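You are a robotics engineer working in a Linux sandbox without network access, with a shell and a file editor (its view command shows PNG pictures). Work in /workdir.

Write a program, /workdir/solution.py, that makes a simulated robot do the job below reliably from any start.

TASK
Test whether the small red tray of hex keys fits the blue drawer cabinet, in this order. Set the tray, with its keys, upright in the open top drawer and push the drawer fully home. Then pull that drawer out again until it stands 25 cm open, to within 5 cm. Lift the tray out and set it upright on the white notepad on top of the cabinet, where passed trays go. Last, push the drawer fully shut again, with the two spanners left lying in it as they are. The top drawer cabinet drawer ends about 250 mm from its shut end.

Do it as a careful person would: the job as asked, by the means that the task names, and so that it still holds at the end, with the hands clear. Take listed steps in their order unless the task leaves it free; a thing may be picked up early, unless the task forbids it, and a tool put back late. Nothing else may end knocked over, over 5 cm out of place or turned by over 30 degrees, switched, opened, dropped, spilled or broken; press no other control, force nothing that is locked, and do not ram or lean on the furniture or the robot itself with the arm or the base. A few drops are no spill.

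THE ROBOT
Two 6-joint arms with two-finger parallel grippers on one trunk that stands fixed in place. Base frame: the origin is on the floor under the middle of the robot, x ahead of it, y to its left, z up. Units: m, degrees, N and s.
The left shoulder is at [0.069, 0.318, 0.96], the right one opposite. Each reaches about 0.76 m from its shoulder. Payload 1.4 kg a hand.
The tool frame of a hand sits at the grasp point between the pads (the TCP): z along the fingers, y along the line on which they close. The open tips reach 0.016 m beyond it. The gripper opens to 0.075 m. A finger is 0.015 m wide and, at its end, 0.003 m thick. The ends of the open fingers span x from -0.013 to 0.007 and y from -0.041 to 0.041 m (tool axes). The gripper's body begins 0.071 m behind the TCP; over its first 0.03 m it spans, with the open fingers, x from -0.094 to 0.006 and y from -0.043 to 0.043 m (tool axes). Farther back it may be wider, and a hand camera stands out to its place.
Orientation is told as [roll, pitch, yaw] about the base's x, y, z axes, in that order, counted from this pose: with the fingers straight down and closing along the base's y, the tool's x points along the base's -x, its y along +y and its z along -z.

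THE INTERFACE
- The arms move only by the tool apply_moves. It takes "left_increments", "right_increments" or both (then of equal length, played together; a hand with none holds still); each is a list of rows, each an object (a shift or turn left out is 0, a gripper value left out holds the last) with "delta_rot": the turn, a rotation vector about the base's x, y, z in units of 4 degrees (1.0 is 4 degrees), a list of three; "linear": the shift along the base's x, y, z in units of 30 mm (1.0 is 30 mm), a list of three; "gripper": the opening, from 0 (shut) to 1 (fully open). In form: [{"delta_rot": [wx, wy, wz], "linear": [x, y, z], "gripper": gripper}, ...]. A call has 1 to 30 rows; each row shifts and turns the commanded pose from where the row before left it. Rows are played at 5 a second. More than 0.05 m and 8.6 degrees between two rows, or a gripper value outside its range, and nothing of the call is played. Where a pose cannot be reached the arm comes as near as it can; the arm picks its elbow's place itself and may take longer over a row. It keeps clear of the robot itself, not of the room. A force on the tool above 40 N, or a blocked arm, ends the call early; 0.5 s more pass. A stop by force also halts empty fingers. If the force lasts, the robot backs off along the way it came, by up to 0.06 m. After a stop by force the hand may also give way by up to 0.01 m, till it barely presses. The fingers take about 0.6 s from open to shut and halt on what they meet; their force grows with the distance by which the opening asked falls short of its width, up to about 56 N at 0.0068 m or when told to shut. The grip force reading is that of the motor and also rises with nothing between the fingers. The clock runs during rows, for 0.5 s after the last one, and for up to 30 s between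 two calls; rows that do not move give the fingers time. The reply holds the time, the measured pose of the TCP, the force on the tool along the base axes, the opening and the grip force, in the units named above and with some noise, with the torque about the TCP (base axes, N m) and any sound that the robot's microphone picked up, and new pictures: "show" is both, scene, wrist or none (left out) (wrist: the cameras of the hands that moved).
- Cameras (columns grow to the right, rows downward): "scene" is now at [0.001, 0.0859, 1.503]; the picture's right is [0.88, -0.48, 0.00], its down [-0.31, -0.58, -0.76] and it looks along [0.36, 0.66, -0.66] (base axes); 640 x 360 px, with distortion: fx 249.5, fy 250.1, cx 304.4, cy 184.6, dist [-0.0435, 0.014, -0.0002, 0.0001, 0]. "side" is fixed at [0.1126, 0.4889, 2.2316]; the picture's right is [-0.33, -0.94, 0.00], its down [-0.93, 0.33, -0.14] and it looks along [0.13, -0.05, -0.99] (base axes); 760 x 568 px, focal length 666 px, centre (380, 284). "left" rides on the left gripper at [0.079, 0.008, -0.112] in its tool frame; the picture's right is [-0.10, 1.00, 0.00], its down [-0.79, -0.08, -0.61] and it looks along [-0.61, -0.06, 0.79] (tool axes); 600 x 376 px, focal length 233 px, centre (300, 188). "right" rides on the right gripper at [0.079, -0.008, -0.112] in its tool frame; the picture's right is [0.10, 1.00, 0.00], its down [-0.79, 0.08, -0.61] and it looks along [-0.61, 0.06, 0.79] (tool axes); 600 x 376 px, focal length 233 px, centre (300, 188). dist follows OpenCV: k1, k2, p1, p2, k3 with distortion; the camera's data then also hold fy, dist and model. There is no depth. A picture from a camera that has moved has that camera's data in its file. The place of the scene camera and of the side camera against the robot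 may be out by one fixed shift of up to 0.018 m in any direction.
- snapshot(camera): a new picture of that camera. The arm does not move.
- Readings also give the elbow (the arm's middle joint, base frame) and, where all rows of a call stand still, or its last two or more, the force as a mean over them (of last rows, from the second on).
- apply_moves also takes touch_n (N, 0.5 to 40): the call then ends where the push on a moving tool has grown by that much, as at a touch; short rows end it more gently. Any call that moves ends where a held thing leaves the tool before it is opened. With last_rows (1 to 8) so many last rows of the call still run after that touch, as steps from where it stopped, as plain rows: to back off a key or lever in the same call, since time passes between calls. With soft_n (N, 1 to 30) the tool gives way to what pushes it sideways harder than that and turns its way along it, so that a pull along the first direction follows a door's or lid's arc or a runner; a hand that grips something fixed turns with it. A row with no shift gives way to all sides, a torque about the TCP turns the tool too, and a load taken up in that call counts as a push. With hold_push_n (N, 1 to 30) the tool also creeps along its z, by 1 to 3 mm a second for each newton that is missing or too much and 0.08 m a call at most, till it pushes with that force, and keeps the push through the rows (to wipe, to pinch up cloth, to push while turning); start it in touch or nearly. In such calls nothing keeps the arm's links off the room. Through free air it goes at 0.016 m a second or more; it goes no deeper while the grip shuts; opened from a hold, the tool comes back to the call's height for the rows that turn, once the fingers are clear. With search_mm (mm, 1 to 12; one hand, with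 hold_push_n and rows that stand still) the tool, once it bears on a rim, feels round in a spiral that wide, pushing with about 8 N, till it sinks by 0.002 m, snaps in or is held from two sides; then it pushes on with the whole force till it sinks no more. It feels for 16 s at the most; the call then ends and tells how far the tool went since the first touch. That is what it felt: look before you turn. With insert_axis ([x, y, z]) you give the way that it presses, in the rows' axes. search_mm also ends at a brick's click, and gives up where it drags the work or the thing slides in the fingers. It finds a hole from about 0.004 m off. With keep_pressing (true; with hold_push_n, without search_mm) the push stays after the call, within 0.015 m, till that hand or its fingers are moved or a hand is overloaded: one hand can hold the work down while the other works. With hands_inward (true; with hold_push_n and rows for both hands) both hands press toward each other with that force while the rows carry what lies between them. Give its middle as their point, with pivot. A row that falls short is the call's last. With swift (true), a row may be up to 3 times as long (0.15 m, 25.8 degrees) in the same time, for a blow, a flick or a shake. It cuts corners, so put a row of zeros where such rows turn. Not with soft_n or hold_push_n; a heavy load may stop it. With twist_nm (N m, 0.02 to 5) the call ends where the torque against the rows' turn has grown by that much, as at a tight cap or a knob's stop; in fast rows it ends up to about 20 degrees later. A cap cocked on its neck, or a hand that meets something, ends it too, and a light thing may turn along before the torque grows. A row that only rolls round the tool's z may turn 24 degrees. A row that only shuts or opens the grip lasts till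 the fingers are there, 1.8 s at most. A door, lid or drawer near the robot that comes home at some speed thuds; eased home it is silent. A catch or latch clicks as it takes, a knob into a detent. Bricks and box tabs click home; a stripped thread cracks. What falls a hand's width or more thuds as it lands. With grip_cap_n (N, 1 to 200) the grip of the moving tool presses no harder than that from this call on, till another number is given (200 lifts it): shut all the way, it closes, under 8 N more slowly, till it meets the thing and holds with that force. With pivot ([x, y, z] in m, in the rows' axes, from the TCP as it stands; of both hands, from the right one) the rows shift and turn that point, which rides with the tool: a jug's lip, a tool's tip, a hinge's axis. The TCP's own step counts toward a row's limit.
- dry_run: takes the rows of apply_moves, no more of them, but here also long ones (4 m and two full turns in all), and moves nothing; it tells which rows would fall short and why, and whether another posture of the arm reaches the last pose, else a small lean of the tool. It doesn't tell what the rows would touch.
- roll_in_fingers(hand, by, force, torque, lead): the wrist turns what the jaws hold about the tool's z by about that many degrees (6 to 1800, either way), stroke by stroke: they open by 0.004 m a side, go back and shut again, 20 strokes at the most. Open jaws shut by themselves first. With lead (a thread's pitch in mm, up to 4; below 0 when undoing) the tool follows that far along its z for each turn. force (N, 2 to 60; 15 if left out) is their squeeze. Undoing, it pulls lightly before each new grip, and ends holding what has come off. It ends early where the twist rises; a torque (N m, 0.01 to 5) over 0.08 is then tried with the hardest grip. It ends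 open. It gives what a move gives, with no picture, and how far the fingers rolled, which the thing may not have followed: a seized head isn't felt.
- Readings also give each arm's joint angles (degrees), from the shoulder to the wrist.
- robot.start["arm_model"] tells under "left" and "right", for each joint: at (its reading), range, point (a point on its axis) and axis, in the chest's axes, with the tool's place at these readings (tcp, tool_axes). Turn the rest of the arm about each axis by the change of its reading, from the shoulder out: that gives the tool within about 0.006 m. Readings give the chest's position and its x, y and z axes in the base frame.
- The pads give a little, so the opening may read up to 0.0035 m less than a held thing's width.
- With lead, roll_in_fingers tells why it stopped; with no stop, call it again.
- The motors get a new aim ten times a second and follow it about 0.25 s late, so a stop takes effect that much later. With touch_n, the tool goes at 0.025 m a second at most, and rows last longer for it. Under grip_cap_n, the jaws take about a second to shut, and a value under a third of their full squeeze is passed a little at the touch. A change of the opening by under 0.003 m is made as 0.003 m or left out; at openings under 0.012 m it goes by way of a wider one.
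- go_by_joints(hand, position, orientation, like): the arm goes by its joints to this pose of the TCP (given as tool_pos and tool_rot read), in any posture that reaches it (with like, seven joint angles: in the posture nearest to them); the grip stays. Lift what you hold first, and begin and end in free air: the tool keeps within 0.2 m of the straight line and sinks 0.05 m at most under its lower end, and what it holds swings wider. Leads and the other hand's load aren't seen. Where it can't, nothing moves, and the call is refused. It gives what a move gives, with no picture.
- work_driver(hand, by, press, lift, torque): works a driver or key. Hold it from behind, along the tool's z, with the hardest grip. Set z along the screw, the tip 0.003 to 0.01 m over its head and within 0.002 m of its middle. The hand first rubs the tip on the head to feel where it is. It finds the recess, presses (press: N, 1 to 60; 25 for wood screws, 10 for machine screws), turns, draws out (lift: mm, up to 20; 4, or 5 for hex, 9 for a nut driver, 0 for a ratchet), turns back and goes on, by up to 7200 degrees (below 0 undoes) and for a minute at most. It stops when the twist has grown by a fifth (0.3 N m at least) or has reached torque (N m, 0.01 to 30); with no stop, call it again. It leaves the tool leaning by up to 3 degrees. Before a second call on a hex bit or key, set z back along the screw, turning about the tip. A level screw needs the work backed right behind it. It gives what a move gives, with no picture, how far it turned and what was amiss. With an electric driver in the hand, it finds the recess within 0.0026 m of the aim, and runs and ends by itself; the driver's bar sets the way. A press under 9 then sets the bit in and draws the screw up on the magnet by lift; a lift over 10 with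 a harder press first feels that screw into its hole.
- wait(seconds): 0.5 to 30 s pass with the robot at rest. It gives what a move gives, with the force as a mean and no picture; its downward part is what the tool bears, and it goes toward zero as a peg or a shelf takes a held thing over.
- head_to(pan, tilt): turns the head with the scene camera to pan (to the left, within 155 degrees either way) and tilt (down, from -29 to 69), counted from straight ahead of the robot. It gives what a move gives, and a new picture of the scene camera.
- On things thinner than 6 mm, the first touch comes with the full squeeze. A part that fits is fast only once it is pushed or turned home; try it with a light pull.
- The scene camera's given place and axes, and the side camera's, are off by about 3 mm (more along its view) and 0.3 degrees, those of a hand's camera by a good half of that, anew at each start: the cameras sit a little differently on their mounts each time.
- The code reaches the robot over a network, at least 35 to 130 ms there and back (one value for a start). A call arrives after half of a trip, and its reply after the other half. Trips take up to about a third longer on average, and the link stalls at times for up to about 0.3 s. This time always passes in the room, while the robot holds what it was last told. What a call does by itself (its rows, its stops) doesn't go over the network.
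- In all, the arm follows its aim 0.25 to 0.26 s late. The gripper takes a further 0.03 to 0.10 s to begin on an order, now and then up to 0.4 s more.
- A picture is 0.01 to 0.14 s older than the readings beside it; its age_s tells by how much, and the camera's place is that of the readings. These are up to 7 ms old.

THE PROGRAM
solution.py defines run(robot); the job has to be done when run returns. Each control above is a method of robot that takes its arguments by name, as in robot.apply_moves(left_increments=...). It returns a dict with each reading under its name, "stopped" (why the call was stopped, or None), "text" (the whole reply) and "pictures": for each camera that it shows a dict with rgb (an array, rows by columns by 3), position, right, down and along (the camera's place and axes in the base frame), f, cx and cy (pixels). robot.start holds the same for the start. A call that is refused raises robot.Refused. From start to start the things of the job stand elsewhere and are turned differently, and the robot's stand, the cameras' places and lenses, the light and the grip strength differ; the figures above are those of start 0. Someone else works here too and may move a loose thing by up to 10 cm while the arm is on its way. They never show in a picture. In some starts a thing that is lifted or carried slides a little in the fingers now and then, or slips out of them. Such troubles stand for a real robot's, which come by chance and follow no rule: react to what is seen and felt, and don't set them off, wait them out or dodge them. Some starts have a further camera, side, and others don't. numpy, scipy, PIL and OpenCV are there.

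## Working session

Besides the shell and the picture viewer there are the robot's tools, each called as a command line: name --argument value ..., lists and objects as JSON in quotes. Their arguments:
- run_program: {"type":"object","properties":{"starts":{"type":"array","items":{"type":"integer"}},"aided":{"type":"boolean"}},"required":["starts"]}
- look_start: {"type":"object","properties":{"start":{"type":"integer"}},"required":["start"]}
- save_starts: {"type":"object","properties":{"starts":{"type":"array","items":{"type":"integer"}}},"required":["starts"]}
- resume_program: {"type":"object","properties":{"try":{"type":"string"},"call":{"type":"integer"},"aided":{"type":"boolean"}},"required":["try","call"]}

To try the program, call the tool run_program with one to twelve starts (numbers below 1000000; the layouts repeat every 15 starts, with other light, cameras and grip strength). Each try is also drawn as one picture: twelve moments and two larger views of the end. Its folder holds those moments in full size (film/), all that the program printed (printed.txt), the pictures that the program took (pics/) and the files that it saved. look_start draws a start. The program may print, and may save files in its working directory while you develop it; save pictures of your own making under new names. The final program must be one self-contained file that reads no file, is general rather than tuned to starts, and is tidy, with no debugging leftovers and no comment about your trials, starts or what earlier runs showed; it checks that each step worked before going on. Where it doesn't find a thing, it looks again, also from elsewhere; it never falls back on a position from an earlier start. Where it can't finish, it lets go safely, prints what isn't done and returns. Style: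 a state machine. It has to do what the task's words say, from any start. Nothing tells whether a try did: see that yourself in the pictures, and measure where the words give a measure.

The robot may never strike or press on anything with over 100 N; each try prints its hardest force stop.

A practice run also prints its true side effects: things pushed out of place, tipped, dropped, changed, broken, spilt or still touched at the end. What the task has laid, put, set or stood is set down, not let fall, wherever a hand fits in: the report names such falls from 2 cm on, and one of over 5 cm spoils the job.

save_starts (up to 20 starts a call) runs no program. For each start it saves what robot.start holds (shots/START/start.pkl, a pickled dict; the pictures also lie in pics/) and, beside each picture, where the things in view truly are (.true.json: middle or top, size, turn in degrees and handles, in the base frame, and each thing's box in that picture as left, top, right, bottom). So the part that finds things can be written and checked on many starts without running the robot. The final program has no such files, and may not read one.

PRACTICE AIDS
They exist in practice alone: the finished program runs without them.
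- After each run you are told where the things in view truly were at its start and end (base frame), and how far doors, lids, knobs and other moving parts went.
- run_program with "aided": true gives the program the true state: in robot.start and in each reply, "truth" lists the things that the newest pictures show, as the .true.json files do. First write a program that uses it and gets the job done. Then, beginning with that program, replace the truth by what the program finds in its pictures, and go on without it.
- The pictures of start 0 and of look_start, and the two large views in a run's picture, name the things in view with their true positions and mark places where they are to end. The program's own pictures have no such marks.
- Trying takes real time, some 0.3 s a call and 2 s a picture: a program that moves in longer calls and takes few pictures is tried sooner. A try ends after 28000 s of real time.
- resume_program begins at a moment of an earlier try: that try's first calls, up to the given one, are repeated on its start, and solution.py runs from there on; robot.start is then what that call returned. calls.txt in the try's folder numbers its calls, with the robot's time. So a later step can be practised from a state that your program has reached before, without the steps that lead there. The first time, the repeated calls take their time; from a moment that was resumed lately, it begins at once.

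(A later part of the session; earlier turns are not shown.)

run_program --starts '[30,31,32,33,34,35,36,37,38,39,40,41]' --aided true

```text
start 30: the program ran to its end; ended at 427 s after 133 calls; force stops 0; side effects: none; picture: runs/014_start30/film.png
truly, at the start (base frame, m): hex key tray middle [0.434, 0.687, 0.969], turned -45.0 degrees; top drawer cabinet drawer inside top [0.218, 0.784, 0.837], turned -45.0 degrees; top drawer cabinet drawer middle [0.152, 0.718, 0.863], slid to 0.25 (shut 0.0, open 0.375); notepad middle [0.301, 0.895, 0.964], turned -91.0 degrees; adjustable spanner middle [0.079, 0.744, 0.845], turned -57.0 degrees; spanner middle [0.247, 0.82, 0.841], turned -13.0 degrees; 6 mm hex key middle [0.433, 0.683, 0.967], turned -45.0 degrees; 5 mm hex key middle [0.435, 0.693, 0.966], turned -45.0 degrees; 4 mm hex key middle [0.436, 0.703, 0.966], turned -45.0 degrees; second drawer cabinet drawer middle [0.329, 0.895, 0.755], slid to 0.0 (shut 0.0, open 0.375); third drawer cabinet drawer middle [0.329, 0.895, 0.647], slid to 0.0 (shut 0.0, open 0.375); paint brush middle [0.615, 0.544, 0.868], turned 45.0 degrees
truly, at the end (base frame, m): hex key tray middle [0.3, 0.897, 0.977], turned -127.0 degrees; top drawer cabinet drawer middle [0.329, 0.895, 0.863], slid to -0.0 (shut 0.0, open 0.375); notepad middle [0.301, 0.895, 0.964], turned -91.0 degrees
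truly, parts that move: top drawer cabinet drawer slides from 0 (shut) to 375 (open) mm: 250 at the start, -0 to 258 on the way, -0 at the end; second drawer cabinet drawer slides from 0 (shut) to 375 (open) mm: 0 at the start, 0 to 0 on the way, 0 at the end; third drawer cabinet drawer slides from 0 (shut) to 375 (open) mm: 0 at the start, 0 to 0 on the way, 0 at the end; bath lid turns from 0 (shut) to 100 (open) degrees: -0 at the start, -0 to -0 on the way, -0 at the end; fourth drawer cabinet drawer slides from 0 (shut) to 375 (open) mm: 0 at the start, 0 to 0 on the way, 0 at the end
Done: the tray fits the drawer and stands on the notepad, and the drawer is shut.
{'FOLD': 1, 'LOOK': 7, 'STOW': 2, 'PUSH': 2, 'PULL': 1, 'PASS': 1, 'NUDGE': 0, 'DONE': 0} cpu 51

start 31: the program ran to its end; ended at 333 s after 120 calls; force stops 0; side effects: none; picture: runs/014_start31/film.png
truly, at the start (base frame, m): hex key tray middle [0.579, -0.374, 0.969], turned -135.0 degrees; top drawer cabinet drawer inside top [0.643, -0.077, 0.837], turned -135.0 degrees; top drawer cabinet drawer middle [0.577, -0.011, 0.863], slid to 0.25 (shut 0.0, open 0.375); notepad middle [0.774, -0.262, 0.964], turned -170.0 degrees; paint brush middle [0.403, -0.474, 0.868], turned -45.0 degrees; blank flange middle [0.304, -0.544, 0.871], turned -135.0 degrees; 6 mm hex key middle [0.575, -0.373, 0.967], turned -135.0 degrees; 5 mm hex key middle [0.585, -0.375, 0.966], turned -135.0 degrees; 4 mm hex key middle [0.595, -0.376, 0.966], turned -135.0 degrees; adjustable spanner middle [0.603, 0.062, 0.845], turned -147.0 degrees; grease tin middle [0.177, -0.601, 0.877], turned -135.0 degrees; spanner middle [0.678, -0.105, 0.841], turned -103.0 degrees; bronze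 bush middle [0.057, -0.665, 0.87], turned -135.0 degrees
truly, at the end (base frame, m): hex key tray middle [0.768, -0.261, 0.977], turned -172.0 degrees; top drawer cabinet drawer inside top [0.82, -0.254, 0.837], turned -135.0 degrees; top drawer cabinet drawer middle [0.753, -0.188, 0.863], slid to -0.0 (shut 0.0, open 0.375); notepad middle [0.774, -0.262, 0.964], turned -170.0 degrees; blank flange middle [0.304, -0.544, 0.871], turned -135.0 degrees; grease tin middle [0.177, -0.601, 0.877], turned -135.0 degrees; paint brush middle [0.403, -0.474, 0.868], turned -45.0 degrees; bronze bush middle [0.057, -0.665, 0.87], turned -135.0 degrees; bronze bush middle [0.099, -0.707, 0.87], turned -135.0 degrees; bronze bush middle [0.141, -0.75, 0.87], turned -135.0 degrees
truly, parts that move: top drawer cabinet drawer slides from 0 (shut) to 375 (open) mm: 250 at the start, -0 to 252.9 on the way, -0 at the end; second drawer cabinet drawer slides from 0 (shut) to 375 (open) mm: 0 at the start, 0 to 0 on the way, 0 at the end; third drawer cabinet drawer slides from 0 (shut) to 375 (open) mm: 0 at the start, 0 to 0 on the way, 0 at the end; fourth drawer cabinet drawer slides from 0 (shut) to 375 (open) mm: 0 at the start, 0 to 0 on the way, 0 at the end
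While trying to set the tray in the drawer: the right arm was stopped: stopped in row 5 (right hand): the held thing left the tool; the commanded pose is now the measured one.
Done: the tray fits the drawer and stands on the notepad, and the drawer is shut.
{'FOLD': 1, 'LOOK': 8, 'STOW': 2, 'PUSH': 2, 'PULL': 1, 'PASS': 1, 'NUDGE': 1, 'DONE': 0} cpu 55

start 32: the program ran to its end; ended at 261 s after 88 calls; force stops 0; side effects: none; picture: runs/014_start32/film.png
truly, at the start (base frame, m): hex key tray middle [0.519, -0.385, 0.969], turned -135.0 degrees; top drawer cabinet drawer inside top [0.608, -0.113, 0.837], turned -135.0 degrees; top drawer cabinet drawer middle [0.542, -0.047, 0.863], slid to 0.2497 (shut 0.0, open 0.375); notepad middle [0.697, -0.243, 0.964], turned 101.0 degrees; 6 mm hex key middle [0.514, -0.384, 0.967], turned -135.0 degrees; 5 mm hex key middle [0.525, -0.385, 0.966], turned -135.0 degrees; 4 mm hex key middle [0.535, -0.387, 0.966], turned -135.0 degrees; paint brush middle [0.368, -0.509, 0.868], turned -45.0 degrees; adjustable spanner middle [0.568, 0.026, 0.845], turned -147.0 degrees; blank flange middle [0.269, -0.58, 0.871], turned -135.0 degrees; spanner middle [0.643, -0.141, 0.841], turned -103.0 degrees; grease tin middle [0.141, -0.636, 0.877], turned -135.0 degrees; second drawer cabinet drawer middle [0.718, -0.223, 0.755], slid to 0.0 (shut 0.0, open 0.375)
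truly, at the end (base frame, m): hex key tray middle [0.7, -0.246, 0.977], turned -170.0 degrees; top drawer cabinet drawer inside top [0.784, -0.289, 0.837], turned -135.0 degrees; top drawer cabinet drawer middle [0.718, -0.223, 0.863], slid to -0.0 (shut 0.0, open 0.375); notepad middle [0.697, -0.243, 0.964], turned 101.0 degrees; blank flange middle [0.269, -0.58, 0.871], turned -135.0 degrees; paint brush middle [0.368, -0.509, 0.868], turned -45.0 degrees; grease tin middle [0.141, -0.636, 0.877], turned -135.0 degrees; bronze bush middle [0.064, -0.742, 0.87], turned -135.0 degrees; bronze bush middle [0.106, -0.785, 0.87], turned -135.0 degrees
truly, parts that move: top drawer cabinet drawer slides from 0 (shut) to 375 (open) mm: 249.7 at the start, -0 to 251.8 on the way, -0 at the end; second drawer cabinet drawer slides from 0 (shut) to 375 (open) mm: 0 at the start, 0 to 0 on the way, 0 at the end; third drawer cabinet drawer slides from 0 (shut) to 375 (open) mm: 0 at the start, 0 to 0 on the way, 0 at the end; fourth drawer cabinet drawer slides from 0 (shut) to 375 (open) mm: 0 at the start, 0 to 0 on the way, 0 at the end
Done: the tray fits the drawer and stands on the notepad, and the drawer is shut.
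{'FOLD': 1, 'LOOK': 6, 'STOW': 1, 'PUSH': 2, 'PULL': 1, 'PASS': 1, 'NUDGE': 0, 'DONE': 0} cpu 43

start 33: the program ran to its end; ended at 321 s after 114 calls; force stops 0; side effects: none; picture: runs/014_start33/film.png
truly, at the start (base frame, m): hex key tray middle [0.563, -0.346, 0.969], turned -135.0 degrees; top drawer cabinet drawer inside top [0.643, -0.148, 0.837], turned -135.0 degrees; top drawer cabinet drawer middle [0.577, -0.082, 0.863], slid to 0.25 (shut 0.0, open 0.375); notepad middle [0.82, -0.293, 0.964], turned 174.0 degrees; blank flange middle [0.304, -0.615, 0.871], turned -135.0 degrees; grease tin middle [0.177, -0.672, 0.877], turned -135.0 degrees; paint brush middle [0.403, -0.544, 0.868], turned -45.0 degrees; bronze bush middle [0.057, -0.735, 0.87], turned -135.0 degrees; bronze bush middle [0.099, -0.778, 0.87], turned -135.0 degrees; bronze bush middle [0.141, -0.82, 0.87], turned -135.0 degrees; 6 mm hex key middle [0.558, -0.346, 0.967], turned -135.0 degrees; 5 mm hex key middle [0.569, -0.347, 0.966], turned -135.0 degrees; adjustable spanner middle [0.603, -0.009, 0.845], turned -147.0 degrees; 4 mm hex key middle [0.579, -0.349, 0.966], turned -135.0 degrees; measuring jug middle [0.361, -0.884, 0.932], turned 65.0 degrees; oil can middle [0.523, -0.792, 0.953], turned -125.0 degrees
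truly, at the end (base frame, m): hex key tray middle [0.82, -0.283, 0.977], turned -173.0 degrees; top drawer cabinet drawer middle [0.753, -0.258, 0.863], slid to 0.0001 (shut 0.0, open 0.375); notepad middle [0.822, -0.293, 0.964], turned 175.0 degrees; blank flange middle [0.304, -0.615, 0.871], turned -135.0 degrees; paint brush middle [0.403, -0.544, 0.868], turned -45.0 degrees; grease tin middle [0.177, -0.672, 0.877], turned -135.0 degrees; bronze bush middle [0.057, -0.735, 0.87], turned -135.0 degrees; bronze bush middle [0.099, -0.778, 0.87], turned -135.0 degrees
truly, parts that move: top drawer cabinet drawer slides from 0 (shut) to 375 (open) mm: 250 at the start, -0 to 252.7 on the way, 0.1 at the end; second drawer cabinet drawer slides from 0 (shut) to 375 (open) mm: 0 at the start, 0 to 0 on the way, 0 at the end; third drawer cabinet drawer slides from 0 (shut) to 375 (open) mm: 0 at the start, 0 to 0 on the way, 0 at the end; fourth drawer cabinet drawer slides from 0 (shut) to 375 (open) mm: 0 at the start, 0 to 0 on the way, 0 at the end
Done: the tray fits the drawer and stands on the notepad, and the drawer is shut.
{'FOLD': 1, 'LOOK': 7, 'STOW': 1, 'PUSH': 2, 'PULL': 1, 'PASS': 1, 'NUDGE': 1, 'DONE': 0} cpu 48

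start 34: the program ran to its end; ended at 374 s after 144 calls; force stops 0; side effects: none; picture: runs/014_start34/film.png
truly, at the start (base frame, m): hex key tray middle [0.638, -0.433, 0.969], turned -135.0 degrees; top drawer cabinet drawer inside top [0.643, -0.077, 0.837], turned -135.0 degrees; top drawer cabinet drawer middle [0.577, -0.011, 0.863], slid to 0.25 (shut 0.0, open 0.375); notepad middle [0.772, -0.332, 0.964], turned -37.0 degrees; paint brush middle [0.403, -0.474, 0.868], turned -45.0 degrees; blank flange middle [0.304, -0.544, 0.871], turned -135.0 degrees; adjustable spanner middle [0.603, 0.062, 0.845], turned -147.0 degrees; 6 mm hex key middle [0.633, -0.432, 0.967], turned -135.0 degrees; 5 mm hex key middle [0.644, -0.433, 0.966], turned -135.0 degrees; 4 mm hex key middle [0.654, -0.435, 0.966], turned -135.0 degrees; spanner middle [0.678, -0.105, 0.841], turned -103.0 degrees; bronze bush middle [0.057, -0.665, 0.87], turned -135.0 degrees
truly, at the end (base frame, m): hex key tray middle [0.774, -0.331, 0.977], turned -178.0 degrees; top drawer cabinet drawer inside top [0.82, -0.254, 0.837], turned -135.0 degrees; top drawer cabinet drawer middle [0.753, -0.188, 0.863], slid to -0.0 (shut 0.0, open 0.375); notepad middle [0.772, -0.332, 0.964], turned -37.0 degrees; grease tin middle [0.177, -0.601, 0.877], turned -135.0 degrees; blank flange middle [0.304, -0.544, 0.871], turned -135.0 degrees; bronze bush middle [0.057, -0.665, 0.87], turned -135.0 degrees; paint brush middle [0.403, -0.474, 0.868], turned -45.0 degrees; bronze bush middle [0.099, -0.707, 0.87], turned -135.0 degrees; bronze bush middle [0.141, -0.75, 0.87], turned -135.0 degrees
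truly, parts that move: top drawer cabinet drawer slides from 0 (shut) to 375 (open) mm: 250 at the start, -0 to 253.1 on the way, -0 at the end; second drawer cabinet drawer slides from 0 (shut) to 375 (open) mm: 0 at the start, 0 to 0 on the way, 0 at the end; third drawer cabinet drawer slides from 0 (shut) to 375 (open) mm: 0 at the start, 0 to 0 on the way, 0 at the end; fourth drawer cabinet drawer slides from 0 (shut) to 375 (open) mm: 0 at the start, 0 to 0 on the way, 0 at the end
Done: the tray fits the drawer and stands on the notepad, and the drawer is shut.
{'FOLD': 1, 'LOOK': 8, 'STOW': 2, 'PUSH': 2, 'PULL': 1, 'PASS': 1, 'NUDGE': 1, 'DONE': 0} cpu 59

start 35: the program ran to its end; ended at 329 s after 119 calls; force stops 0; side effects: none; picture: runs/014_start35/film.png
truly, at the start (base frame, m): hex key tray middle [0.568, -0.271, 0.969], turned -135.0 degrees; top drawer cabinet drawer inside top [0.643, -0.077, 0.837], turned -135.0 degrees; top drawer cabinet drawer middle [0.577, -0.011, 0.863], slid to 0.25 (shut 0.0, open 0.375); notepad middle [0.769, -0.152, 0.964], turned -167.0 degrees; paint brush middle [0.403, -0.474, 0.868], turned -45.0 degrees; blank flange middle [0.304, -0.544, 0.871], turned -135.0 degrees; 6 mm hex key middle [0.563, -0.27, 0.967], turned -135.0 degrees; 5 mm hex key middle [0.574, -0.272, 0.966], turned -135.0 degrees; 4 mm hex key middle [0.584, -0.273, 0.966], turned -135.0 degrees; adjustable spanner middle [0.603, 0.062, 0.845], turned -147.0 degrees; grease tin middle [0.177, -0.601, 0.877], turned -135.0 degrees; spanner middle [0.678, -0.105, 0.841], turned -103.0 degrees; bronze bush middle [0.057, -0.665, 0.87], turned -135.0 degrees
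truly, at the end (base frame, m): hex key tray middle [0.771, -0.15, 0.977], turned -165.0 degrees; top drawer cabinet drawer middle [0.753, -0.188, 0.863], slid to 0.0003 (shut 0.0, open 0.375); notepad middle [0.77, -0.152, 0.964], turned -167.0 degrees; grease tin middle [0.177, -0.601, 0.877], turned -135.0 degrees; blank flange middle [0.304, -0.544, 0.871], turned -135.0 degrees; paint brush middle [0.403, -0.474, 0.868], turned -45.0 degrees; bronze bush middle [0.057, -0.665, 0.87], turned -135.0 degrees; bronze bush middle [0.099, -0.707, 0.87], turned -135.0 degrees; bronze bush middle [0.141, -0.75, 0.87], turned -135.0 degrees
truly, parts that move: top drawer cabinet drawer slides from 0 (shut) to 375 (open) mm: 250 at the start, -0 to 253.3 on the way, 0.3 at the end; second drawer cabinet drawer slides from 0 (shut) to 375 (open) mm: 0 at the start, 0 to 0 on the way, 0 at the end; third drawer cabinet drawer slides from 0 (shut) to 375 (open) mm: 0 at the start, 0 to 0 on the way, 0 at the end; fourth drawer cabinet drawer slides from 0 (shut) to 375 (open) mm: 0 at the start, 0 to 0 on the way, 0 at the end
Done: the tray fits the drawer and stands on the notepad, and the drawer is shut.
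{'FOLD': 1, 'LOOK': 7, 'STOW': 1, 'PUSH': 2, 'PULL': 1, 'PASS': 1, 'NUDGE': 1, 'DONE': 0} cpu 50

start 36: the program ran to its end; ended at 317 s after 118 calls; force stops 0; side effects: none; picture: runs/014_start36/film.png
truly, at the start (base frame, m): hex key tray middle [0.557, -0.423, 0.969], turned -135.0 degrees; top drawer cabinet drawer inside top [0.643, -0.148, 0.837], turned -135.0 degrees; top drawer cabinet drawer middle [0.577, -0.082, 0.863], slid to 0.25 (shut 0.0, open 0.375); notepad middle [0.82, -0.29, 0.964], turned -60.0 degrees; blank flange middle [0.304, -0.615, 0.871], turned -135.0 degrees; grease tin middle [0.177, -0.672, 0.877], turned -135.0 degrees; paint brush middle [0.403, -0.544, 0.868], turned -45.0 degrees; bronze bush middle [0.057, -0.735, 0.87], turned -135.0 degrees; bronze bush middle [0.099, -0.778, 0.87], turned -135.0 degrees; bronze bush middle [0.141, -0.82, 0.87], turned -135.0 degrees; 6 mm hex key middle [0.553, -0.422, 0.967], turned -135.0 degrees; 5 mm hex key middle [0.563, -0.424, 0.966], turned -135.0 degrees; 4 mm hex key middle [0.573, -0.425, 0.966], turned -135.0 degrees; adjustable spanner middle [0.603, -0.009, 0.845], turned -147.0 degrees; measuring jug middle [0.361, -0.884, 0.932], turned 65.0 degrees; oil can middle [0.523, -0.792, 0.953], turned -125.0 degrees
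truly, at the end (base frame, m): hex key tray middle [0.823, -0.292, 0.977], turned -179.0 degrees; top drawer cabinet drawer middle [0.753, -0.258, 0.863], slid to 0.0001 (shut 0.0, open 0.375); notepad middle [0.82, -0.29, 0.964], turned -60.0 degrees; blank flange middle [0.304, -0.615, 0.871], turned -135.0 degrees; paint brush middle [0.403, -0.544, 0.868], turned -45.0 degrees; grease tin middle [0.177, -0.672, 0.877], turned -135.0 degrees; bronze bush middle [0.057, -0.735, 0.87], turned -135.0 degrees; bronze bush middle [0.099, -0.778, 0.87], turned -135.0 degrees
truly, parts that move: top drawer cabinet drawer slides from 0 (shut) to 375 (open) mm: 250 at the start, -0 to 252.9 on the way, 0.1 at the end; second drawer cabinet drawer slides from 0 (shut) to 375 (open) mm: 0 at the start, 0 to 0 on the way, 0 at the end; third drawer cabinet drawer slides from 0 (shut) to 375 (open) mm: 0 at the start, 0 to 0 on the way, 0 at the end; fourth drawer cabinet drawer slides from 0 (shut) to 375 (open) mm: 0 at the start, 0 to 0 on the way, 0 at the end
Done: the tray fits the drawer and stands on the notepad, and the drawer is shut.
{'FOLD': 1, 'LOOK': 7, 'STOW': 1, 'PUSH': 2, 'PULL': 1, 'PASS': 1, 'NUDGE': 1, 'DONE': 0} cpu 49

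start 37: the program ran to its end; ended at 360 s after 130 calls; force stops 0; side effects: none; picture: runs/014_start37/film.png
truly, at the start (base frame, m): hex key tray middle [0.631, -0.426, 0.969], turned -135.0 degrees; top drawer cabinet drawer inside top [0.713, -0.148, 0.837], turned -135.0 degrees; top drawer cabinet drawer middle [0.647, -0.082, 0.863], slid to 0.25 (shut 0.0, open 0.375); notepad middle [0.782, -0.256, 0.964], turned 54.0 degrees; paint brush middle [0.474, -0.544, 0.868], turned -45.0 degrees; blank flange middle [0.375, -0.615, 0.871], turned -135.0 degrees; 6 mm hex key middle [0.627, -0.426, 0.967], turned -135.0 degrees; 5 mm hex key middle [0.637, -0.427, 0.966], turned -135.0 degrees; 4 mm hex key middle [0.647, -0.429, 0.966], turned -135.0 degrees; grease tin middle [0.247, -0.672, 0.877], turned -135.0 degrees; adjustable spanner middle [0.673, -0.009, 0.845], turned -147.0 degrees
truly, at the end (base frame, m): hex key tray middle [0.783, -0.252, 0.977], turned -178.0 degrees; top drawer cabinet drawer middle [0.824, -0.258, 0.863], slid to -0.0 (shut 0.0, open 0.375); notepad middle [0.782, -0.256, 0.964], turned 54.0 degrees; grease tin middle [0.247, -0.672, 0.877], turned -135.0 degrees; blank flange middle [0.375, -0.615, 0.871], turned -135.0 degrees; bronze bush middle [0.127, -0.735, 0.87], turned -135.0 degrees; paint brush middle [0.474, -0.544, 0.868], turned -45.0 degrees; bronze bush middle [0.17, -0.778, 0.87], turned -135.0 degrees
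truly, parts that move: top drawer cabinet drawer slides from 0 (shut) to 375 (open) mm: 250 at the start, -0 to 256.1 on the way, -0 at the end; second drawer cabinet drawer slides from 0 (shut) to 375 (open) mm: 0 at the start, 0 to 0 on the way, 0 at the end; third drawer cabinet drawer slides from 0 (shut) to 375 (open) mm: 0 at the start, 0 to 0 on the way, 0 at the end; fourth drawer cabinet drawer slides from 0 (shut) to 375 (open) mm: 0 at the start, 0 to 0 on the way, 0 at the end
Done: the tray fits the drawer and stands on the notepad, and the drawer is shut.
{'FOLD': 1, 'LOOK': 8, 'STOW': 2, 'PUSH': 2, 'PULL': 1, 'PASS': 1, 'NUDGE': 1, 'DONE': 0} cpu 61

start 38: the program ran to its end; ended at 272 s after 92 calls; force stops 0; side effects: none; picture: runs/014_start38/film.png
truly, at the start (base frame, m): hex key tray middle [0.549, -0.29, 0.969], turned -135.0 degrees; top drawer cabinet drawer inside top [0.643, -0.077, 0.837], turned -135.0 degrees; top drawer cabinet drawer middle [0.577, -0.011, 0.863], slid to 0.25 (shut 0.0, open 0.375); notepad middle [0.725, -0.286, 0.964], turned -42.0 degrees; paint brush middle [0.403, -0.474, 0.868], turned -45.0 degrees; 6 mm hex key middle [0.544, -0.289, 0.967], turned -135.0 degrees; blank flange middle [0.304, -0.544, 0.871], turned -135.0 degrees; 5 mm hex key middle [0.554, -0.291, 0.966], turned -135.0 degrees; 4 mm hex key middle [0.565, -0.292, 0.966], turned -135.0 degrees; adjustable spanner middle [0.603, 0.062, 0.845], turned -147.0 degrees; grease tin middle [0.177, -0.601, 0.877], turned -135.0 degrees; spanner middle [0.678, -0.105, 0.841], turned -103.0 degrees; bronze bush middle [0.057, -0.665, 0.87], turned -135.0 degrees
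truly, at the end (base frame, m): hex key tray middle [0.722, -0.289, 0.977], turned -174.0 degrees; top drawer cabinet drawer inside top [0.82, -0.254, 0.837], turned -135.0 degrees; top drawer cabinet drawer middle [0.753, -0.188, 0.863], slid to 0.0 (shut 0.0, open 0.375); notepad middle [0.726, -0.286, 0.964], turned -42.0 degrees; grease tin middle [0.177, -0.601, 0.877], turned -135.0 degrees; blank flange middle [0.304, -0.544, 0.871], turned -135.0 degrees; paint brush middle [0.403, -0.474, 0.868], turned -45.0 degrees; bronze bush middle [0.057, -0.665, 0.87], turned -135.0 degrees; bronze bush middle [0.099, -0.707, 0.87], turned -135.0 degrees; bronze bush middle [0.141, -0.75, 0.87], turned -135.0 degrees
truly, parts that move: top drawer cabinet drawer slides from 0 (shut) to 375 (open) mm: 250 at the start, -0 to 252.9 on the way, 0 at the end; second drawer cabinet drawer slides from 0 (shut) to 375 (open) mm: 0 at the start, 0 to 0 on the way, 0 at the end; third drawer cabinet drawer slides from 0 (shut) to 375 (open) mm: 0 at the start, 0 to 0 on the way, 0 at the end; fourth drawer cabinet drawer slides from 0 (shut) to 375 (open) mm: 0 at the start, 0 to 0 on the way, 0 at the end
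Done: the tray fits the drawer and stands on the notepad, and the drawer is shut.
{'FOLD': 1, 'LOOK': 6, 'STOW': 1, 'PUSH': 2, 'PULL': 1, 'PASS': 1, 'NUDGE': 0, 'DONE': 0} cpu 43

start 39: the program ran to its end; ended at 417 s after 156 calls; force stops 0; side effects: none; picture: runs/014_start39/film.png
truly, at the start (base frame, m): hex key tray middle [0.345, -0.801, 0.969], turned 180.0 degrees; top drawer cabinet drawer inside top [0.6, -0.609, 0.837], turned -180.0 degrees; top drawer cabinet drawer middle [0.6, -0.516, 0.863], slid to 0.25 (shut 0.0, open 0.375); notepad middle [0.624, -0.814, 0.964], turned 151.0 degrees; adjustable spanner middle [0.67, -0.482, 0.845], turned 168.0 degrees
truly, at the end (base frame, m): hex key tray middle [0.616, -0.827, 0.977], turned 140.0 degrees; top drawer cabinet drawer inside top [0.6, -0.605, 0.837], turned -180.0 degrees; top drawer cabinet drawer middle [0.6, -0.511, 0.863], slid to 0.2545 (shut 0.0, open 0.375); notepad middle [0.625, -0.815, 0.964], turned 150.0 degrees; oil can middle [0.06, -0.98, 0.953], turned -170.0 degrees; measuring jug middle [-0.12, -0.93, 0.932], turned 20.0 degrees; blank flange middle [0.03, -0.7, 0.871], turned -180.0 degrees; paint brush middle [0.15, -0.72, 0.868], turned -90.0 degrees; grease tin middle [-0.1, -0.65, 0.877], turned -180.0 degrees; bronze bush middle [-0.23, -0.73, 0.87], turned -180.0 degrees
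truly, parts that move: top drawer cabinet drawer slides from 0 (shut) to 375 (open) mm: 250 at the start, -0 to 254.5 on the way, 254.5 at the end; second drawer cabinet drawer slides from 0 (shut) to 375 (open) mm: 0 at the start, 0 to 0 on the way, 0 at the end; third drawer cabinet drawer slides from 0 (shut) to 375 (open) mm: 0 at the start, 0 to 0 on the way, 0 at the end; fourth drawer cabinet drawer slides from 0 (shut) to 375 (open) mm: 0 at the start, 0 to 0 on the way, 0 at the end
While trying to set the tray on the notepad: the tray is out of reach.
While trying to set the tray on the notepad: the tray is out of reach.
While trying to set the tray on the notepad: the tray is out of reach.
While trying to set the tray on the notepad: the tray is out of reach.
While trying to set the tray on the notepad: the tray is out of reach.
While trying to set the tray on the notepad: the tray is out of reach.
Not done: could not set the tray on the notepad, so the job ends there.
{'FOLD': 1, 'LOOK': 13, 'STOW': 2, 'PUSH': 1, 'PULL': 1, 'PASS': 8, 'NUDGE': 1, 'DONE': 0} cpu 98

start 40: the program ran to its end; ended at 293 s after 107 calls; force stops 0; side effects: none; picture: runs/014_start40/film.png
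truly, at the start (base frame, m): hex key tray middle [0.569, -0.364, 0.969], turned -135.0 degrees; top drawer cabinet drawer inside top [0.643, -0.077, 0.837], turned -135.0 degrees; top drawer cabinet drawer middle [0.577, -0.011, 0.863], slid to 0.25 (shut 0.0, open 0.375); notepad middle [0.707, -0.376, 0.964], turned -43.0 degrees; paint brush middle [0.403, -0.474, 0.868], turned -45.0 degrees; blank flange middle [0.304, -0.544, 0.871], turned -135.0 degrees; 6 mm hex key middle [0.565, -0.363, 0.967], turned -135.0 degrees; 5 mm hex key middle [0.575, -0.365, 0.966], turned -135.0 degrees; 4 mm hex key middle [0.585, -0.366, 0.966], turned -135.0 degrees; adjustable spanner middle [0.603, 0.062, 0.845], turned -147.0 degrees; grease tin middle [0.177, -0.601, 0.877], turned -135.0 degrees; spanner middle [0.678, -0.105, 0.841], turned -103.0 degrees; bronze bush middle [0.057, -0.665, 0.87], turned -135.0 degrees
truly, at the end (base frame, m): hex key tray middle [0.712, -0.376, 0.977], turned -166.0 degrees; top drawer cabinet drawer inside top [0.82, -0.254, 0.837], turned -135.0 degrees; top drawer cabinet drawer middle [0.753, -0.188, 0.863], slid to -0.0 (shut 0.0, open 0.375); notepad middle [0.707, -0.376, 0.964], turned -43.0 degrees; blank flange middle [0.304, -0.544, 0.871], turned -135.0 degrees; grease tin middle [0.177, -0.601, 0.877], turned -135.0 degrees; paint brush middle [0.403, -0.474, 0.868], turned -45.0 degrees; bronze bush middle [0.099, -0.707, 0.87], turned -135.0 degrees; bronze bush middle [0.141, -0.75, 0.87], turned -135.0 degrees
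truly, parts that move: top drawer cabinet drawer slides from 0 (shut) to 375 (open) mm: 250 at the start, 0 to 252.9 on the way, -0 at the end; second drawer cabinet drawer slides from 0 (shut) to 375 (open) mm: 0 at the start, 0 to 0 on the way, 0 at the end; third drawer cabinet drawer slides from 0 (shut) to 375 (open) mm: 0 at the start, 0 to 0 on the way, 0 at the end; fourth drawer cabinet drawer slides from 0 (shut) to 375 (open) mm: 0 at the start, 0 to 0 on the way, 0 at the end
Done: the tray fits the drawer and stands on the notepad, and the drawer is shut.
{'FOLD': 1, 'LOOK': 6, 'STOW': 1, 'PUSH': 2, 'PULL': 1, 'PASS': 1, 'NUDGE': 0, 'DONE': 0} cpu 46

start 41: the program ran to its end; ended at 364 s after 127 calls; force stops 0; side effects: none; picture: runs/014_start41/film.png
truly, at the start (base frame, m): hex key tray middle [0.607, -0.402, 0.969], turned -135.0 degrees; top drawer cabinet drawer inside top [0.643, -0.077, 0.837], turned -135.0 degrees; top drawer cabinet drawer middle [0.577, -0.011, 0.863], slid to 0.25 (shut 0.0, open 0.375); notepad middle [0.74, -0.467, 0.964], turned -138.0 degrees; paint brush middle [0.403, -0.474, 0.868], turned -45.0 degrees; blank flange middle [0.304, -0.544, 0.871], turned -135.0 degrees; 6 mm hex key middle [0.603, -0.402, 0.967], turned -135.0 degrees; adjustable spanner middle [0.603, 0.062, 0.845], turned -147.0 degrees; 5 mm hex key middle [0.613, -0.403, 0.966], turned -135.0 degrees; grease tin middle [0.177, -0.601, 0.877], turned -135.0 degrees; 4 mm hex key middle [0.623, -0.404, 0.966], turned -135.0 degrees; spanner middle [0.678, -0.105, 0.841], turned -103.0 degrees; bronze bush middle [0.057, -0.665, 0.87], turned -135.0 degrees
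truly, at the end (base frame, m): hex key tray middle [0.733, -0.465, 0.977], turned 165.0 degrees; top drawer cabinet drawer inside top [0.819, -0.254, 0.837], turned -135.0 degrees; top drawer cabinet drawer middle [0.753, -0.188, 0.863], slid to 0.0002 (shut 0.0, open 0.375); notepad middle [0.74, -0.467, 0.964], turned -138.0 degrees; grease tin middle [0.177, -0.601, 0.877], turned -135.0 degrees; blank flange middle [0.304, -0.544, 0.871], turned -135.0 degrees; paint brush middle [0.403, -0.474, 0.868], turned -45.0 degrees; bronze bush middle [0.057, -0.665, 0.87], turned -135.0 degrees; bronze bush middle [0.099, -0.707, 0.87], turned -135.0 degrees; bronze bush middle [0.141, -0.75, 0.87], turned -135.0 degrees
truly, parts that move: top drawer cabinet drawer slides from 0 (shut) to 375 (open) mm: 250 at the start, 0.2 to 253.3 on the way, 0.2 at the end; second drawer cabinet drawer slides from 0 (shut) to 375 (open) mm: 0 at the start, 0 to 0 on the way, 0 at the end; third drawer cabinet drawer slides from 0 (shut) to 375 (open) mm: 0 at the start, 0 to 0 on the way, 0 at the end; fourth drawer cabinet drawer slides from 0 (shut) to 375 (open) mm: 0 at the start, 0 to 0 on the way, 0 at the end
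Done: the tray fits the drawer and stands on the notepad, and the drawer is shut.
{'FOLD': 1, 'LOOK': 8, 'STOW': 2, 'PUSH': 2, 'PULL': 1, 'PASS': 1, 'NUDGE': 1, 'DONE': 0} cpu 62
```

```bash
cd /workdir && cat dev/lg.sh; W=260 dev/lg.sh 014_start39 270 420 | cut -c1-260 | head -120
```

```text
#!/bin/sh
# lg.sh RUN [from] [to] [pattern]
grep -v TEXT /workdir/runs/$1*/log.txt | awk -v a=${2:-0} -v b=${3:-99999} '{t=$0; sub(/^\[ */,"",t); t=t+0; if (t>=a && t<=b) print}' | grep -E "${4:-.}" | sed -e 's/\.0\b//g' -e "s/[',]//g" -e 's/stopped in //' -e 's/^\[ */[/' -e 's/   */ /g' | cut -c1-${W:-210}
[271.1] #108 r n4 tip [81.3 -96.8 994.5] lag [-4.3 4.7 17.3] F [0.4 0.2 -3.5] gap 0.0632 q [-32 19 86 27 -16 -14] 
[271.1] fit041 W [tray] {cab: 1 dra: 0.97 pad: 0.84 tra: 1} tray [40.3 -90.8 990.2] y169 t0.3 err[-3 -2 0] 0 T0 | pad [-27 178.5 960] y-29 t0 err[-3 2 -0] 0 T0 | open 253.8 (254.5) dq [0.2 0.3 -0 2.4 -2.2 0.5]
[271.1] >> hold_over 
[276.9] #110 r n20 tip [71.5 88.8 996.3] lag [-1.5 4.4 3.6] F [6.5 -5.8 -3.6] gap 0.0632 q [-42 50 39 41 -1 -1] 
[276.9] fit042 W [tray] {cab: 1 pad: 0.78 tra: 1} tray [39.2 118 991.7] y138 t0.7 err[-4 3 -0] -0 T1 | pad [-26.6 178.1 960] y-29 t0 err[-3 2 -0] -0 T0 | open 253.8 (254.5) dq [0.2 0.5 -0.1 2.4 -2.4 0.6]
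[276.9] fit043 W [pad] {cab: 1 pad: 0.78 tra: 1} tray [38.8 118.3 991.6] y138 t0.7 err[-4 3 -0] -0 T1 | pad [-26.4 177.9 960] y-29 t0 err[-2 2 -0] -0 T0 | open 253.8 (254.5) dq [0.2 0.6 -0.1 2.4 -2.3 0.7]
[276.9] >> set_down 
[282.1] #113 r n14 tip [69.3 88 969.8] lag [-0.3 0.8 8.8] F [-5.8 5 2.7] gap 0.0632 q [-42 47 50 32 -1 -0] 
[283.8] #114 r n4 tip [69.3 87.9 969.8] lag [-0.3 0.9 8.8] F [-2.1 1.9 -0.4] gap 0.075 q [-42 47 50 32 -1 -0] 
[287] #115 r n13 tip [90 70 1014.6] lag [2 -1.2 4.8] F [-3 2.5 0.9] gap 0.075 q [-42 40 52 37 -1 -1] 
[287] >> look 
[293.1] #116 r n27 tip [540.8 238.1 1184.9] lag [0.8 -2 4.1] F [-0.1 4.7 2.2] gap 0.075 q [-90 10 90 -9 -0 0] 
[294.2] fit047 S [tray] {cab: 0.99 dra: 0.99 pad: 1 tra: 1} tray [45.9 113.4 966.3] y138 t3.2 err[2 -3 1] -0 T5 | pad [-26.6 178 960] y-29 t0 err[-3 2 0] -0 T0 | open 253.8 (254.5) 
[294.2] >> nudge tray [45.9 113.4 966.3] y138 t3.2 err[2 -3 1] -0 T5 | pad [-26.6 178 960] y-29 t0 err[-3 2 0] -0 T0 | open 253.8 (254.5)
[300] #118 r n4 tip [541 237.1 1185.4] lag [0.3 -0.7 3.7] F [-0.4 4.5 1.3] gap 0 q [-90 10 90 -9 -0 0] 
[305.8] #119 r n26 tip [108.8 46.3 997.8] lag [-3.3 -2.1 -5.5] F [1.2 -1.7 0.7] gap 0 q [-48 22 98 3 -6 86] 
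[305.8] fit048 W [tray pad] {cab: 0.98 pad: 0.98 tra: 0.96} tray [45.1 114.5 966.5] y136 t3.9 err[2 -2 1] -2 T5 | pad [-26.4 179.2 960] y-29 t0 err[-2 3 0] 0 T0 | open 253.8 (254.5) dq [0 -0.5 0.3 3.1 -2.4 0.4]
[308.9] #121 r n8 tip [94.6 55.4 968.7] lag [-4.3 3.9 -1.3] F [4.1 -4.1 -0.4] gap 0 q [-48 27 97 -1 -5 86] 
[310.1] #122 r n3 tip [93.1 60.7 969.1] lag [-3 4.4 -0.9] F [4.3 -2.8 -0.7] gap 0 q [-48 28 97 -3 -5 87] 
[311.3] #123 r n3 tip [91.6 59.1 970.1] lag [-3.3 0.7 1.4] F [1.9 -2.3 -0.8] gap 0 q [-48 28 96 -2 -5 87] 
[315.7] #124 r n19 tip [63.7 85.8 972.4] lag [-3.8 0.8 -4.4] F [4.3 -3.4 -0.8] gap 0 q [-48 36 82 4 -5 87] 
[318] #125 r n8 tip [77.1 74.1 991.7] lag [1.6 -0.4 5.6] F [-4.3 3.7 -0.3] gap 0 q [-48 31 86 6 -5 87] 
[318] fit049 W [tray pad] {cab: 0.98 pad: 0.97 tra: 0.99} tray [25.5 141.1 968.2] y143 t6.4 err[0 -1 1] 1 T6 | pad [-25.7 180.9 960] y-29 t0 err[-2 5 0] 0 T0 | open 253.8 (254.5) dq [0.2 -0.2 0.3 2.9 -2.5 0.3]
[320.7] #127 r n6 tip [79.7 88 967.9] lag [-3 4 -2.3] F [3.5 -4.2 0.3] gap 0 q [-49 34 86 2 -7 86] 
[321.9] #128 r n3 tip [74.4 90.7 968.8] lag [-2.6 1.9 -3.2] F [2 -0.3 -0.7] gap 0 q [-49 35 85 1 -6 86] 
[323.1] #129 r n3 tip [77.4 91.4 966.7] lag [1 -0.6 3.5] F [-4.5 5.9 0.1] gap 0 q [-49 35 85 2 -6 86] 
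[327.6] #130 r n19 tip [44.9 114 973.7] lag [-2.5 1.3 -5.5] F [5.7 -5.4 -1.6] gap 0 q [-48 44 69 9 -6 86] 
[329.8] #131 r n8 tip [58.2 102.2 992] lag [1.2 0.5 8.8] F [-4.3 4.7 0.2] gap 0 q [-48 39 73 11 -6 86] 
[329.8] fit050 W [tray pad] {cab: 1 pad: 0.96 tra: 1} tray [7.1 169 969.2] y138 t0.2 err[1 -1 1] 1 T0 | pad [-25.1 180.9 960] y-29 t0 err[-0 4 0] 1 T0 | open 253.8 (254.5) dq [0.2 0.2 0.2 2.6 -2.4 0.5]
[332.5] #133 r n6 tip [68.9 128.8 977.8] lag [-1.2 3.2 -3.4] F [4.9 -6.1 -0.9] gap 0 q [-51 43 71 9 -8 85] 
[337.1] #134 r n20 tip [29.7 142.2 979.2] lag [-2.9 1.6 -7] F [6.4 -7 -1.9] gap 0 q [-49 53 52 17 -6 86] 
[339.3] #135 r n8 tip [42.6 130.4 996.1] lag [1.6 0.5 10.3] F [-5.6 5.6 0.6] gap 0 q [-49 48 56 19 -6 86] 
[339.3] fit051 W [tray pad] {cab: 1 pad: 0.89 tra: 0.99} tray [-16.1 189.4 968.1] y141 t0.1 err[-0 0 0] 1 T0 | pad [-24.7 179.6 960] y-29 t0 err[0 3 0] 1 T0 | open 253.8 (254.5) dq [0.3 0.5 0.2 2.3 -2.4 0.5]
[339.3] >> look 
[346.4] #137 r n28 tip [542.1 239.4 1184.6] lag [1.5 -2.6 4.5] F [-1.3 4.9 2.5] gap 0 q [-90 10 90 -9 -0 -0] 
[347.5] fit054 S [pad] {cab: 0.99 dra: 0.99 pad: 0.42} pad [-43.8 165 960] y-8 t0 err[-19 -12 0] 22 T0 | open 253.9 (254.5) 
[347.5] fit055 S [pad] {cab: 0.99 dra: 0.99 pad: 0.61} pad [-24.7 179.6 960] y-29 t0 err[0 3 0] 1 T0 | open 253.9 (254.5) 
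[347.5] fit056 S [tray] {cab: 0.99 dra: 0.99 tra: 0.81} tray [-25 213.3 960] y157 t0 err[-9 24 -8] 17 T0 | open 253.9 (254.5) 
[347.5] fit058 S [tray] {cab: 0.99 dra: 0.99 pad: 1 tra: 0.99} tray [-13.7 188.7 969.5] y143 t0.6 err[2 -0 1] 3 T0 | pad [-30 180 960] y-26 t0 err[-5 3 0] 4 T0 | open 253.9 (254.5) 
[347.5] >> pass_tray tray [-13.7 188.7 969.5] y143 t0.6 err[2 -0 1] 3 T0 | pad [-30 180 960] y-26 t0 err[-5 3 0] 4 T0 | open 253.9 (254.5)
[347.5] >> turn_tray 
[347.5] !! TROUBLE turn_tray the tray is out of reach
[347.5] !! TROUBLE pass_tray the tray is out of reach
[347.5] >> let_go tray [-13.7 188.7 969.5] y143 t0.6 err[2 -0 1] 3 T0 | pad [-30 180 960] y-26 t0 err[-5 3 0] 4 T0 | open 253.9 (254.5)
[356.4] #139 r n8 tip [544.9 209.4 1186.2] lag [0.5 -2.4 2] F [-0.7 4.3 1.1] gap 0 q [-90 3 97 -10 -0 -0] 
[356.4] >> look 
[357.9] #140 r n4 tip [542 238.3 1184.6] lag [-1.2 3.6 -0.5] F [1.4 -6.7 -4.2] gap 0 q [-90 10 90 -10 0 0] 
[359] fit061 S [pad] {cab: 0.99 dra: 1 pad: 0.43} pad [-43.8 165 960] y-8 t0 err[-19 -12 0] 22 T0 | open 253.9 (254.5) 
[359] fit062 S [pad] {cab: 0.99 dra: 1 pad: 0.59} pad [-30 180 960] y-26 t0 err[-5 3 0] 4 T0 | open 253.9 (254.5) 
[359] fit063 S [tray] {cab: 0.99 dra: 1 tra: 0.48} tray [22.2 184 960] y64 t0 err[38 -5 -8] -76 T0 | open 253.9 (254.5) 
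[359] fit064 S [tray] {cab: 0.99 dra: 1 tra: 0.86} tray [-23.3 201.7 960] y141 t0 err[-7 13 -8] 1 T0 | open 253.9 (254.5) 
[359] fit066 S [tray] {cab: 0.99 dra: 1 pad: 0.98 tra: 0.97} tray [-13.5 188.6 969.5] y143 t0.6 err[3 -0 1] 3 T0 | pad [-31.7 180.3 960] y-25 t0 err[-7 3 0] 5 T0 | open 253.9 (254.5) 
[359] >> pass_tray tray [-13.5 188.6 969.5] y143 t0.6 err[3 -0 1] 3 T0 | pad [-31.7 180.3 960] y-25 t0 err[-7 3 0] 5 T0 | open 253.9 (254.5)
[359] >> turn_tray 
[359] !! TROUBLE turn_tray the tray is out of reach
[359] !! TROUBLE pass_tray the tray is out of reach
[359] >> let_go tray [-13.5 188.6 969.5] y143 t0.6 err[3 -0 1] 3 T0 | pad [-31.7 180.3 960] y-25 t0 err[-7 3 0] 5 T0 | open 253.9 (254.5)
[368.6] #142 r n8 tip [541.9 208.3 1184.8] lag [-1 -2 3.1] F [0 3.8 2.3] gap 0 q [-90 3 98 -10 -0 0] 
[368.6] >> look 
[370.1] #143 r n4 tip [542.6 238.4 1185.1] lag [-1.1 3.5 -3.2] F [0.1 -5 -2] gap 0 q [-90 10 90 -10 0 0] 
[371.2] fit069 S [pad] {cab: 0.99 dra: 0.99 pad: 0.42} pad [-43.8 165 960] y-8 t0 err[-19 -12 0] 22 T0 | open 253.8 (254.5) 
[371.2] fit070 S [pad] {cab: 0.99 dra: 0.99 pad: 0.59} pad [-31.7 180.2 960] y-25 t0 err[-7 3 -0] 5 T0 | open 253.8 (254.5) 
[371.2] fit071 S [tray] {cab: 0.99 dra: 0.99 tra: 0.81} tray [-24.4 213.3 960] y158 t0 err[-8 24 -8] 18 T0 | open 253.9 (254.5) 
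[371.2] fit073 S [tray] {cab: 0.99 dra: 0.99 pad: 1 tra: 0.99} tray [-13.5 188.4 969.6] y143 t0.5 err[3 -1 2] 3 T0 | pad [-30.2 180 960] y-26 t0 err[-5 3 0] 4 T0 | open 253.9 (254.5) 
[371.2] >> pass_tray tray [-13.5 188.4 969.6] y143 t0.5 err[3 -1 2] 3 T0 | pad [-30.2 180 960] y-26 t0 err[-5 3 0] 4 T0 | open 253.9 (254.5)
[371.2] >> turn_tray 
[371.2] !! TROUBLE turn_tray the tray is out of reach
[371.2] !! TROUBLE pass_tray the tray is out of reach
[371.2] >> let_go tray [-13.5 188.4 969.6] y143 t0.5 err[3 -1 2] 3 T0 | pad [-30.2 180 960] y-26 t0 err[-5 3 0] 4 T0 | open 253.9 (254.5)
[380.3] #145 r n8 tip [542.9 208.2 1185.9] lag [-0.6 -2.3 2.6] F [0.5 3.7 1] gap 0 q [-90 3 97 -10 -0 -0] 
[380.3] >> look 
[381.8] #146 r n4 tip [543 239.1 1187.1] lag [-0.7 3.2 -2.8] F [-0.3 -4.9 -2.7] gap 0 q [-90 10 90 -10 -0 -0] 
[382.9] fit076 S [pad] {cab: 0.99 dra: 1 pad: 0.42} pad [-43.8 165 960] y-8 t0 err[-19 -12 0] 22 T0 | open 253.9 (254.5) 
[382.9] fit077 S [pad] {cab: 0.99 dra: 1 pad: 0.59} pad [-30.2 180 960] y-26 t0 err[-5 3 -0] 4 T0 | open 253.9 (254.5) 
[382.9] fit078 S [tray] {cab: 0.99 dra: 1 tra: 0.88} tray [-28.2 205.8 960] y140 t0 err[-12 17 -8] 0 T0 | open 253.9 (254.5) 
[382.9] fit080 S [tray] {cab: 0.99 dra: 1 pad: 0.99 tra: 0.99} tray [-13.1 188.3 969.5] y143 t0.5 err[3 -1 2] 3 T0 | pad [-31.4 180.3 960] y-24 t0 err[-6 3 0] 6 T0 | open 253.9 (254.5) 
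[382.9] >> pass_tray tray [-13.1 188.3 969.5] y143 t0.5 err[3 -1 2] 3 T0 | pad [-31.4 180.3 960] y-24 t0 err[-6 3 0] 6 T0 | open 253.9 (254.5)
[382.9] >> turn_tray 
[382.9] !! TROUBLE turn_tray the tray is out of reach
[382.9] !! TROUBLE pass_tray the tray is out of reach
[382.9] >> let_go tray [-13.1 188.3 969.5] y143 t0.5 err[3 -1 2] 3 T0 | pad [-31.4 180.3 960] y-24 t0 err[-6 3 0] 6 T0 | open 253.9 (254.5)
[391.7] #148 r n8 tip [543.9 208.6 1188.3] lag [-0.9 -1.9 1.9] F [0.1 3.4 3.1] gap 0 q [-90 3 97 -10 -0 -0] 
[391.7] >> look 
[393.2] #149 r n4 tip [543.2 238.4 1184.9] lag [-0.6 3.6 -3] F [0.2 -4.1 -0.8] gap 0 q [-90 10 90 -10 -0 0] 
[394.3] fit083 S [pad] {cab: 0.99 dra: 0.99 pad: 0.39} pad [-43.8 165 960] y-8 t0 err[-19 -12 0] 22 T0 | open 253.9 (254.5) 
[394.3] fit084 S [pad] {cab: 0.99 dra: 0.99 pad: 0.58} pad [-31.4 180.3 960] y-24 t0 err[-6 3 0] 6 T0 | open 253.9 (254.5) 
[394.3] fit085 S [tray] {cab: 0.99 dra: 0.99 tra: 0.81} tray [-23.3 213 960] y158 t0 err[-7 24 -8] 18 T0 | open 253.9 (254.5) 
[394.3] fit087 S [tray] {cab: 0.99 dra: 0.99 pad: 1 tra: 0.98} tray [-13.1 188.4 969.6] y143 t0.6 err[3 -1 2] 3 T0 | pad [-30.2 180.1 960] y-26 t0 err[-5 3 0] 4 T0 | open 254 (254.5) 
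[394.3] >> pass_tray tray [-13.1 188.4 969.6] y143 t0.6 err[3 -1 2] 3 T0 | pad [-30.2 180.1 960] y-26 t0 err[-5 3 0] 4 T0 | open 254 (254.5)
[394.3] >> turn_tray 
[394.3] !! TROUBLE turn_tray the tray is out of reach
[394.3] !! TROUBLE pass_tray the tray is out of reach
[394.3] >> let_go tray [-13.1 188.4 969.6] y143 t0.6 err[3 -1 2] 3 T0 | pad [-30.2 180.1 960] y-26 t0 err[-5 3 0] 4 T0 | open 254 (254.5)
[403] #151 r n8 tip [543.3 207.6 1184.2] lag [-1 -1.7 4] F [0.2 4.5 1.9] gap 0 q [-90 3 98 -11 -0 0] 
[403] >> look 
[404.5] #152 r n4 tip [544 238.7 1184.6] lag [-0.1 3.2 -2.7] F [0.1 -4.8 -3] gap 0 q [-90 10 90 -10 -0 -0] 
[405.6] fit090 S [pad] {cab: 0.99 dra: 0.99 pad: 0.41} pad [-43.8 165 960] y-8 t0 err[-19 -12 0] 22 T0 | open 253.9 (254.5) 
[405.6] fit091 S [pad] {cab: 0.99 dra: 0.99 pad: 0.58} pad [-30.2 180.1 960] y-26 t0 err[-5 3 0] 4 T0 | open 253.9 (254.5) 
[405.6] fit092 S [tray] {cab: 0.99 dra: 0.99 tra: 0.82} tray [-24.4 213.2 960] y158 t0 err[-8 24 -8] 18 T0 | open 253.9 (254.5) 
[405.6] fit094 S [tray] {cab: 0.99 dra: 0.99 pad: 1 tra: 1} tray [-13.6 188.5 969.5] y143 t0.6 err[3 -0 1] 3 T0 | pad [-30.2 180 960] y-26 t0 err[-5 3 0] 4 T0 | open 253.9 (254.5) 
[405.6] >> pass_tray tray [-13.6 188.5 969.5] y143 t0.6 err[3 -0 1] 3 T0 | pad [-30.2 180 960] y-26 t0 err[-5 3 0] 4 T0 | open 253.9 (254.5)
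[405.6] >> turn_tray 
[405.6] !! TROUBLE turn_tray the tray is out of reach
[405.6] !! TROUBLE pass_tray the tray is out of reach
[405.6] >> let_go tray [-13.6 188.5 969.5] y143 t0.6 err[3 -0 1] 3 T0 | pad [-30.2 180 960] y-26 t0 err[-5 3 0] 4 T0 | open 253.9 (254.5)
[414.6] #154 r n8 tip [543.9 208.7 1186] lag [-0.1 -2.5 1.9] F [-0.7 4.6 2.6] gap 0 q [-90 3 97 -10 0 -0] 
[414.6] >> look 
[416] #155 r n4 tip [546.4 238.1 1184.8] lag [0.8 3.7 -2.9] F [-2 -3.9 -2.2] gap 0 q [-90 10 90 -10 -0 -0] 
[417.1] fit097 S [pad] {cab: 0.99 dra: 0.99 pad: 0.42} pad [-43.8 165 960] y-8 t0 err[-19 -12 -0] 22 T0 | open 254 (254.5) 
[417.1] fit098 S [pad] {cab: 0.99 dra: 0.99 pad: 0.58} pad [-30.2 180 960] y-26 t0 err[-5 3 0] 4 T0 | open 254 (254.5) 
[417.1] fit099 S [tray] {cab: 0.99 dra: 0.99 tra: 0.88} tray [-28.9 206.2 960] y141 t0 err[-13 17 -8] 1 T0 | open 254 (254.5) 
[417.1] fit101 S [tray] {cab: 0.99 dra: 0.99 pad: 1 tra: 0.97} tray [-13.8 188.7 969.5] y143 t0.5 err[2 -0 1] 3 T0 | pad [-30.8 179.8 960] y-25 t0 err[-6 3 0] 5 T0 | open 254.1 (254.5) 
[417.1] END tray [-13.8 188.7 969.5] y143 t0.5 err[2 -0 1] 3 T0 | pad [-30.8 179.8 960] y-25 t0 err[-6 3 0] 5 T0 | open 254.1 (254.5)
```

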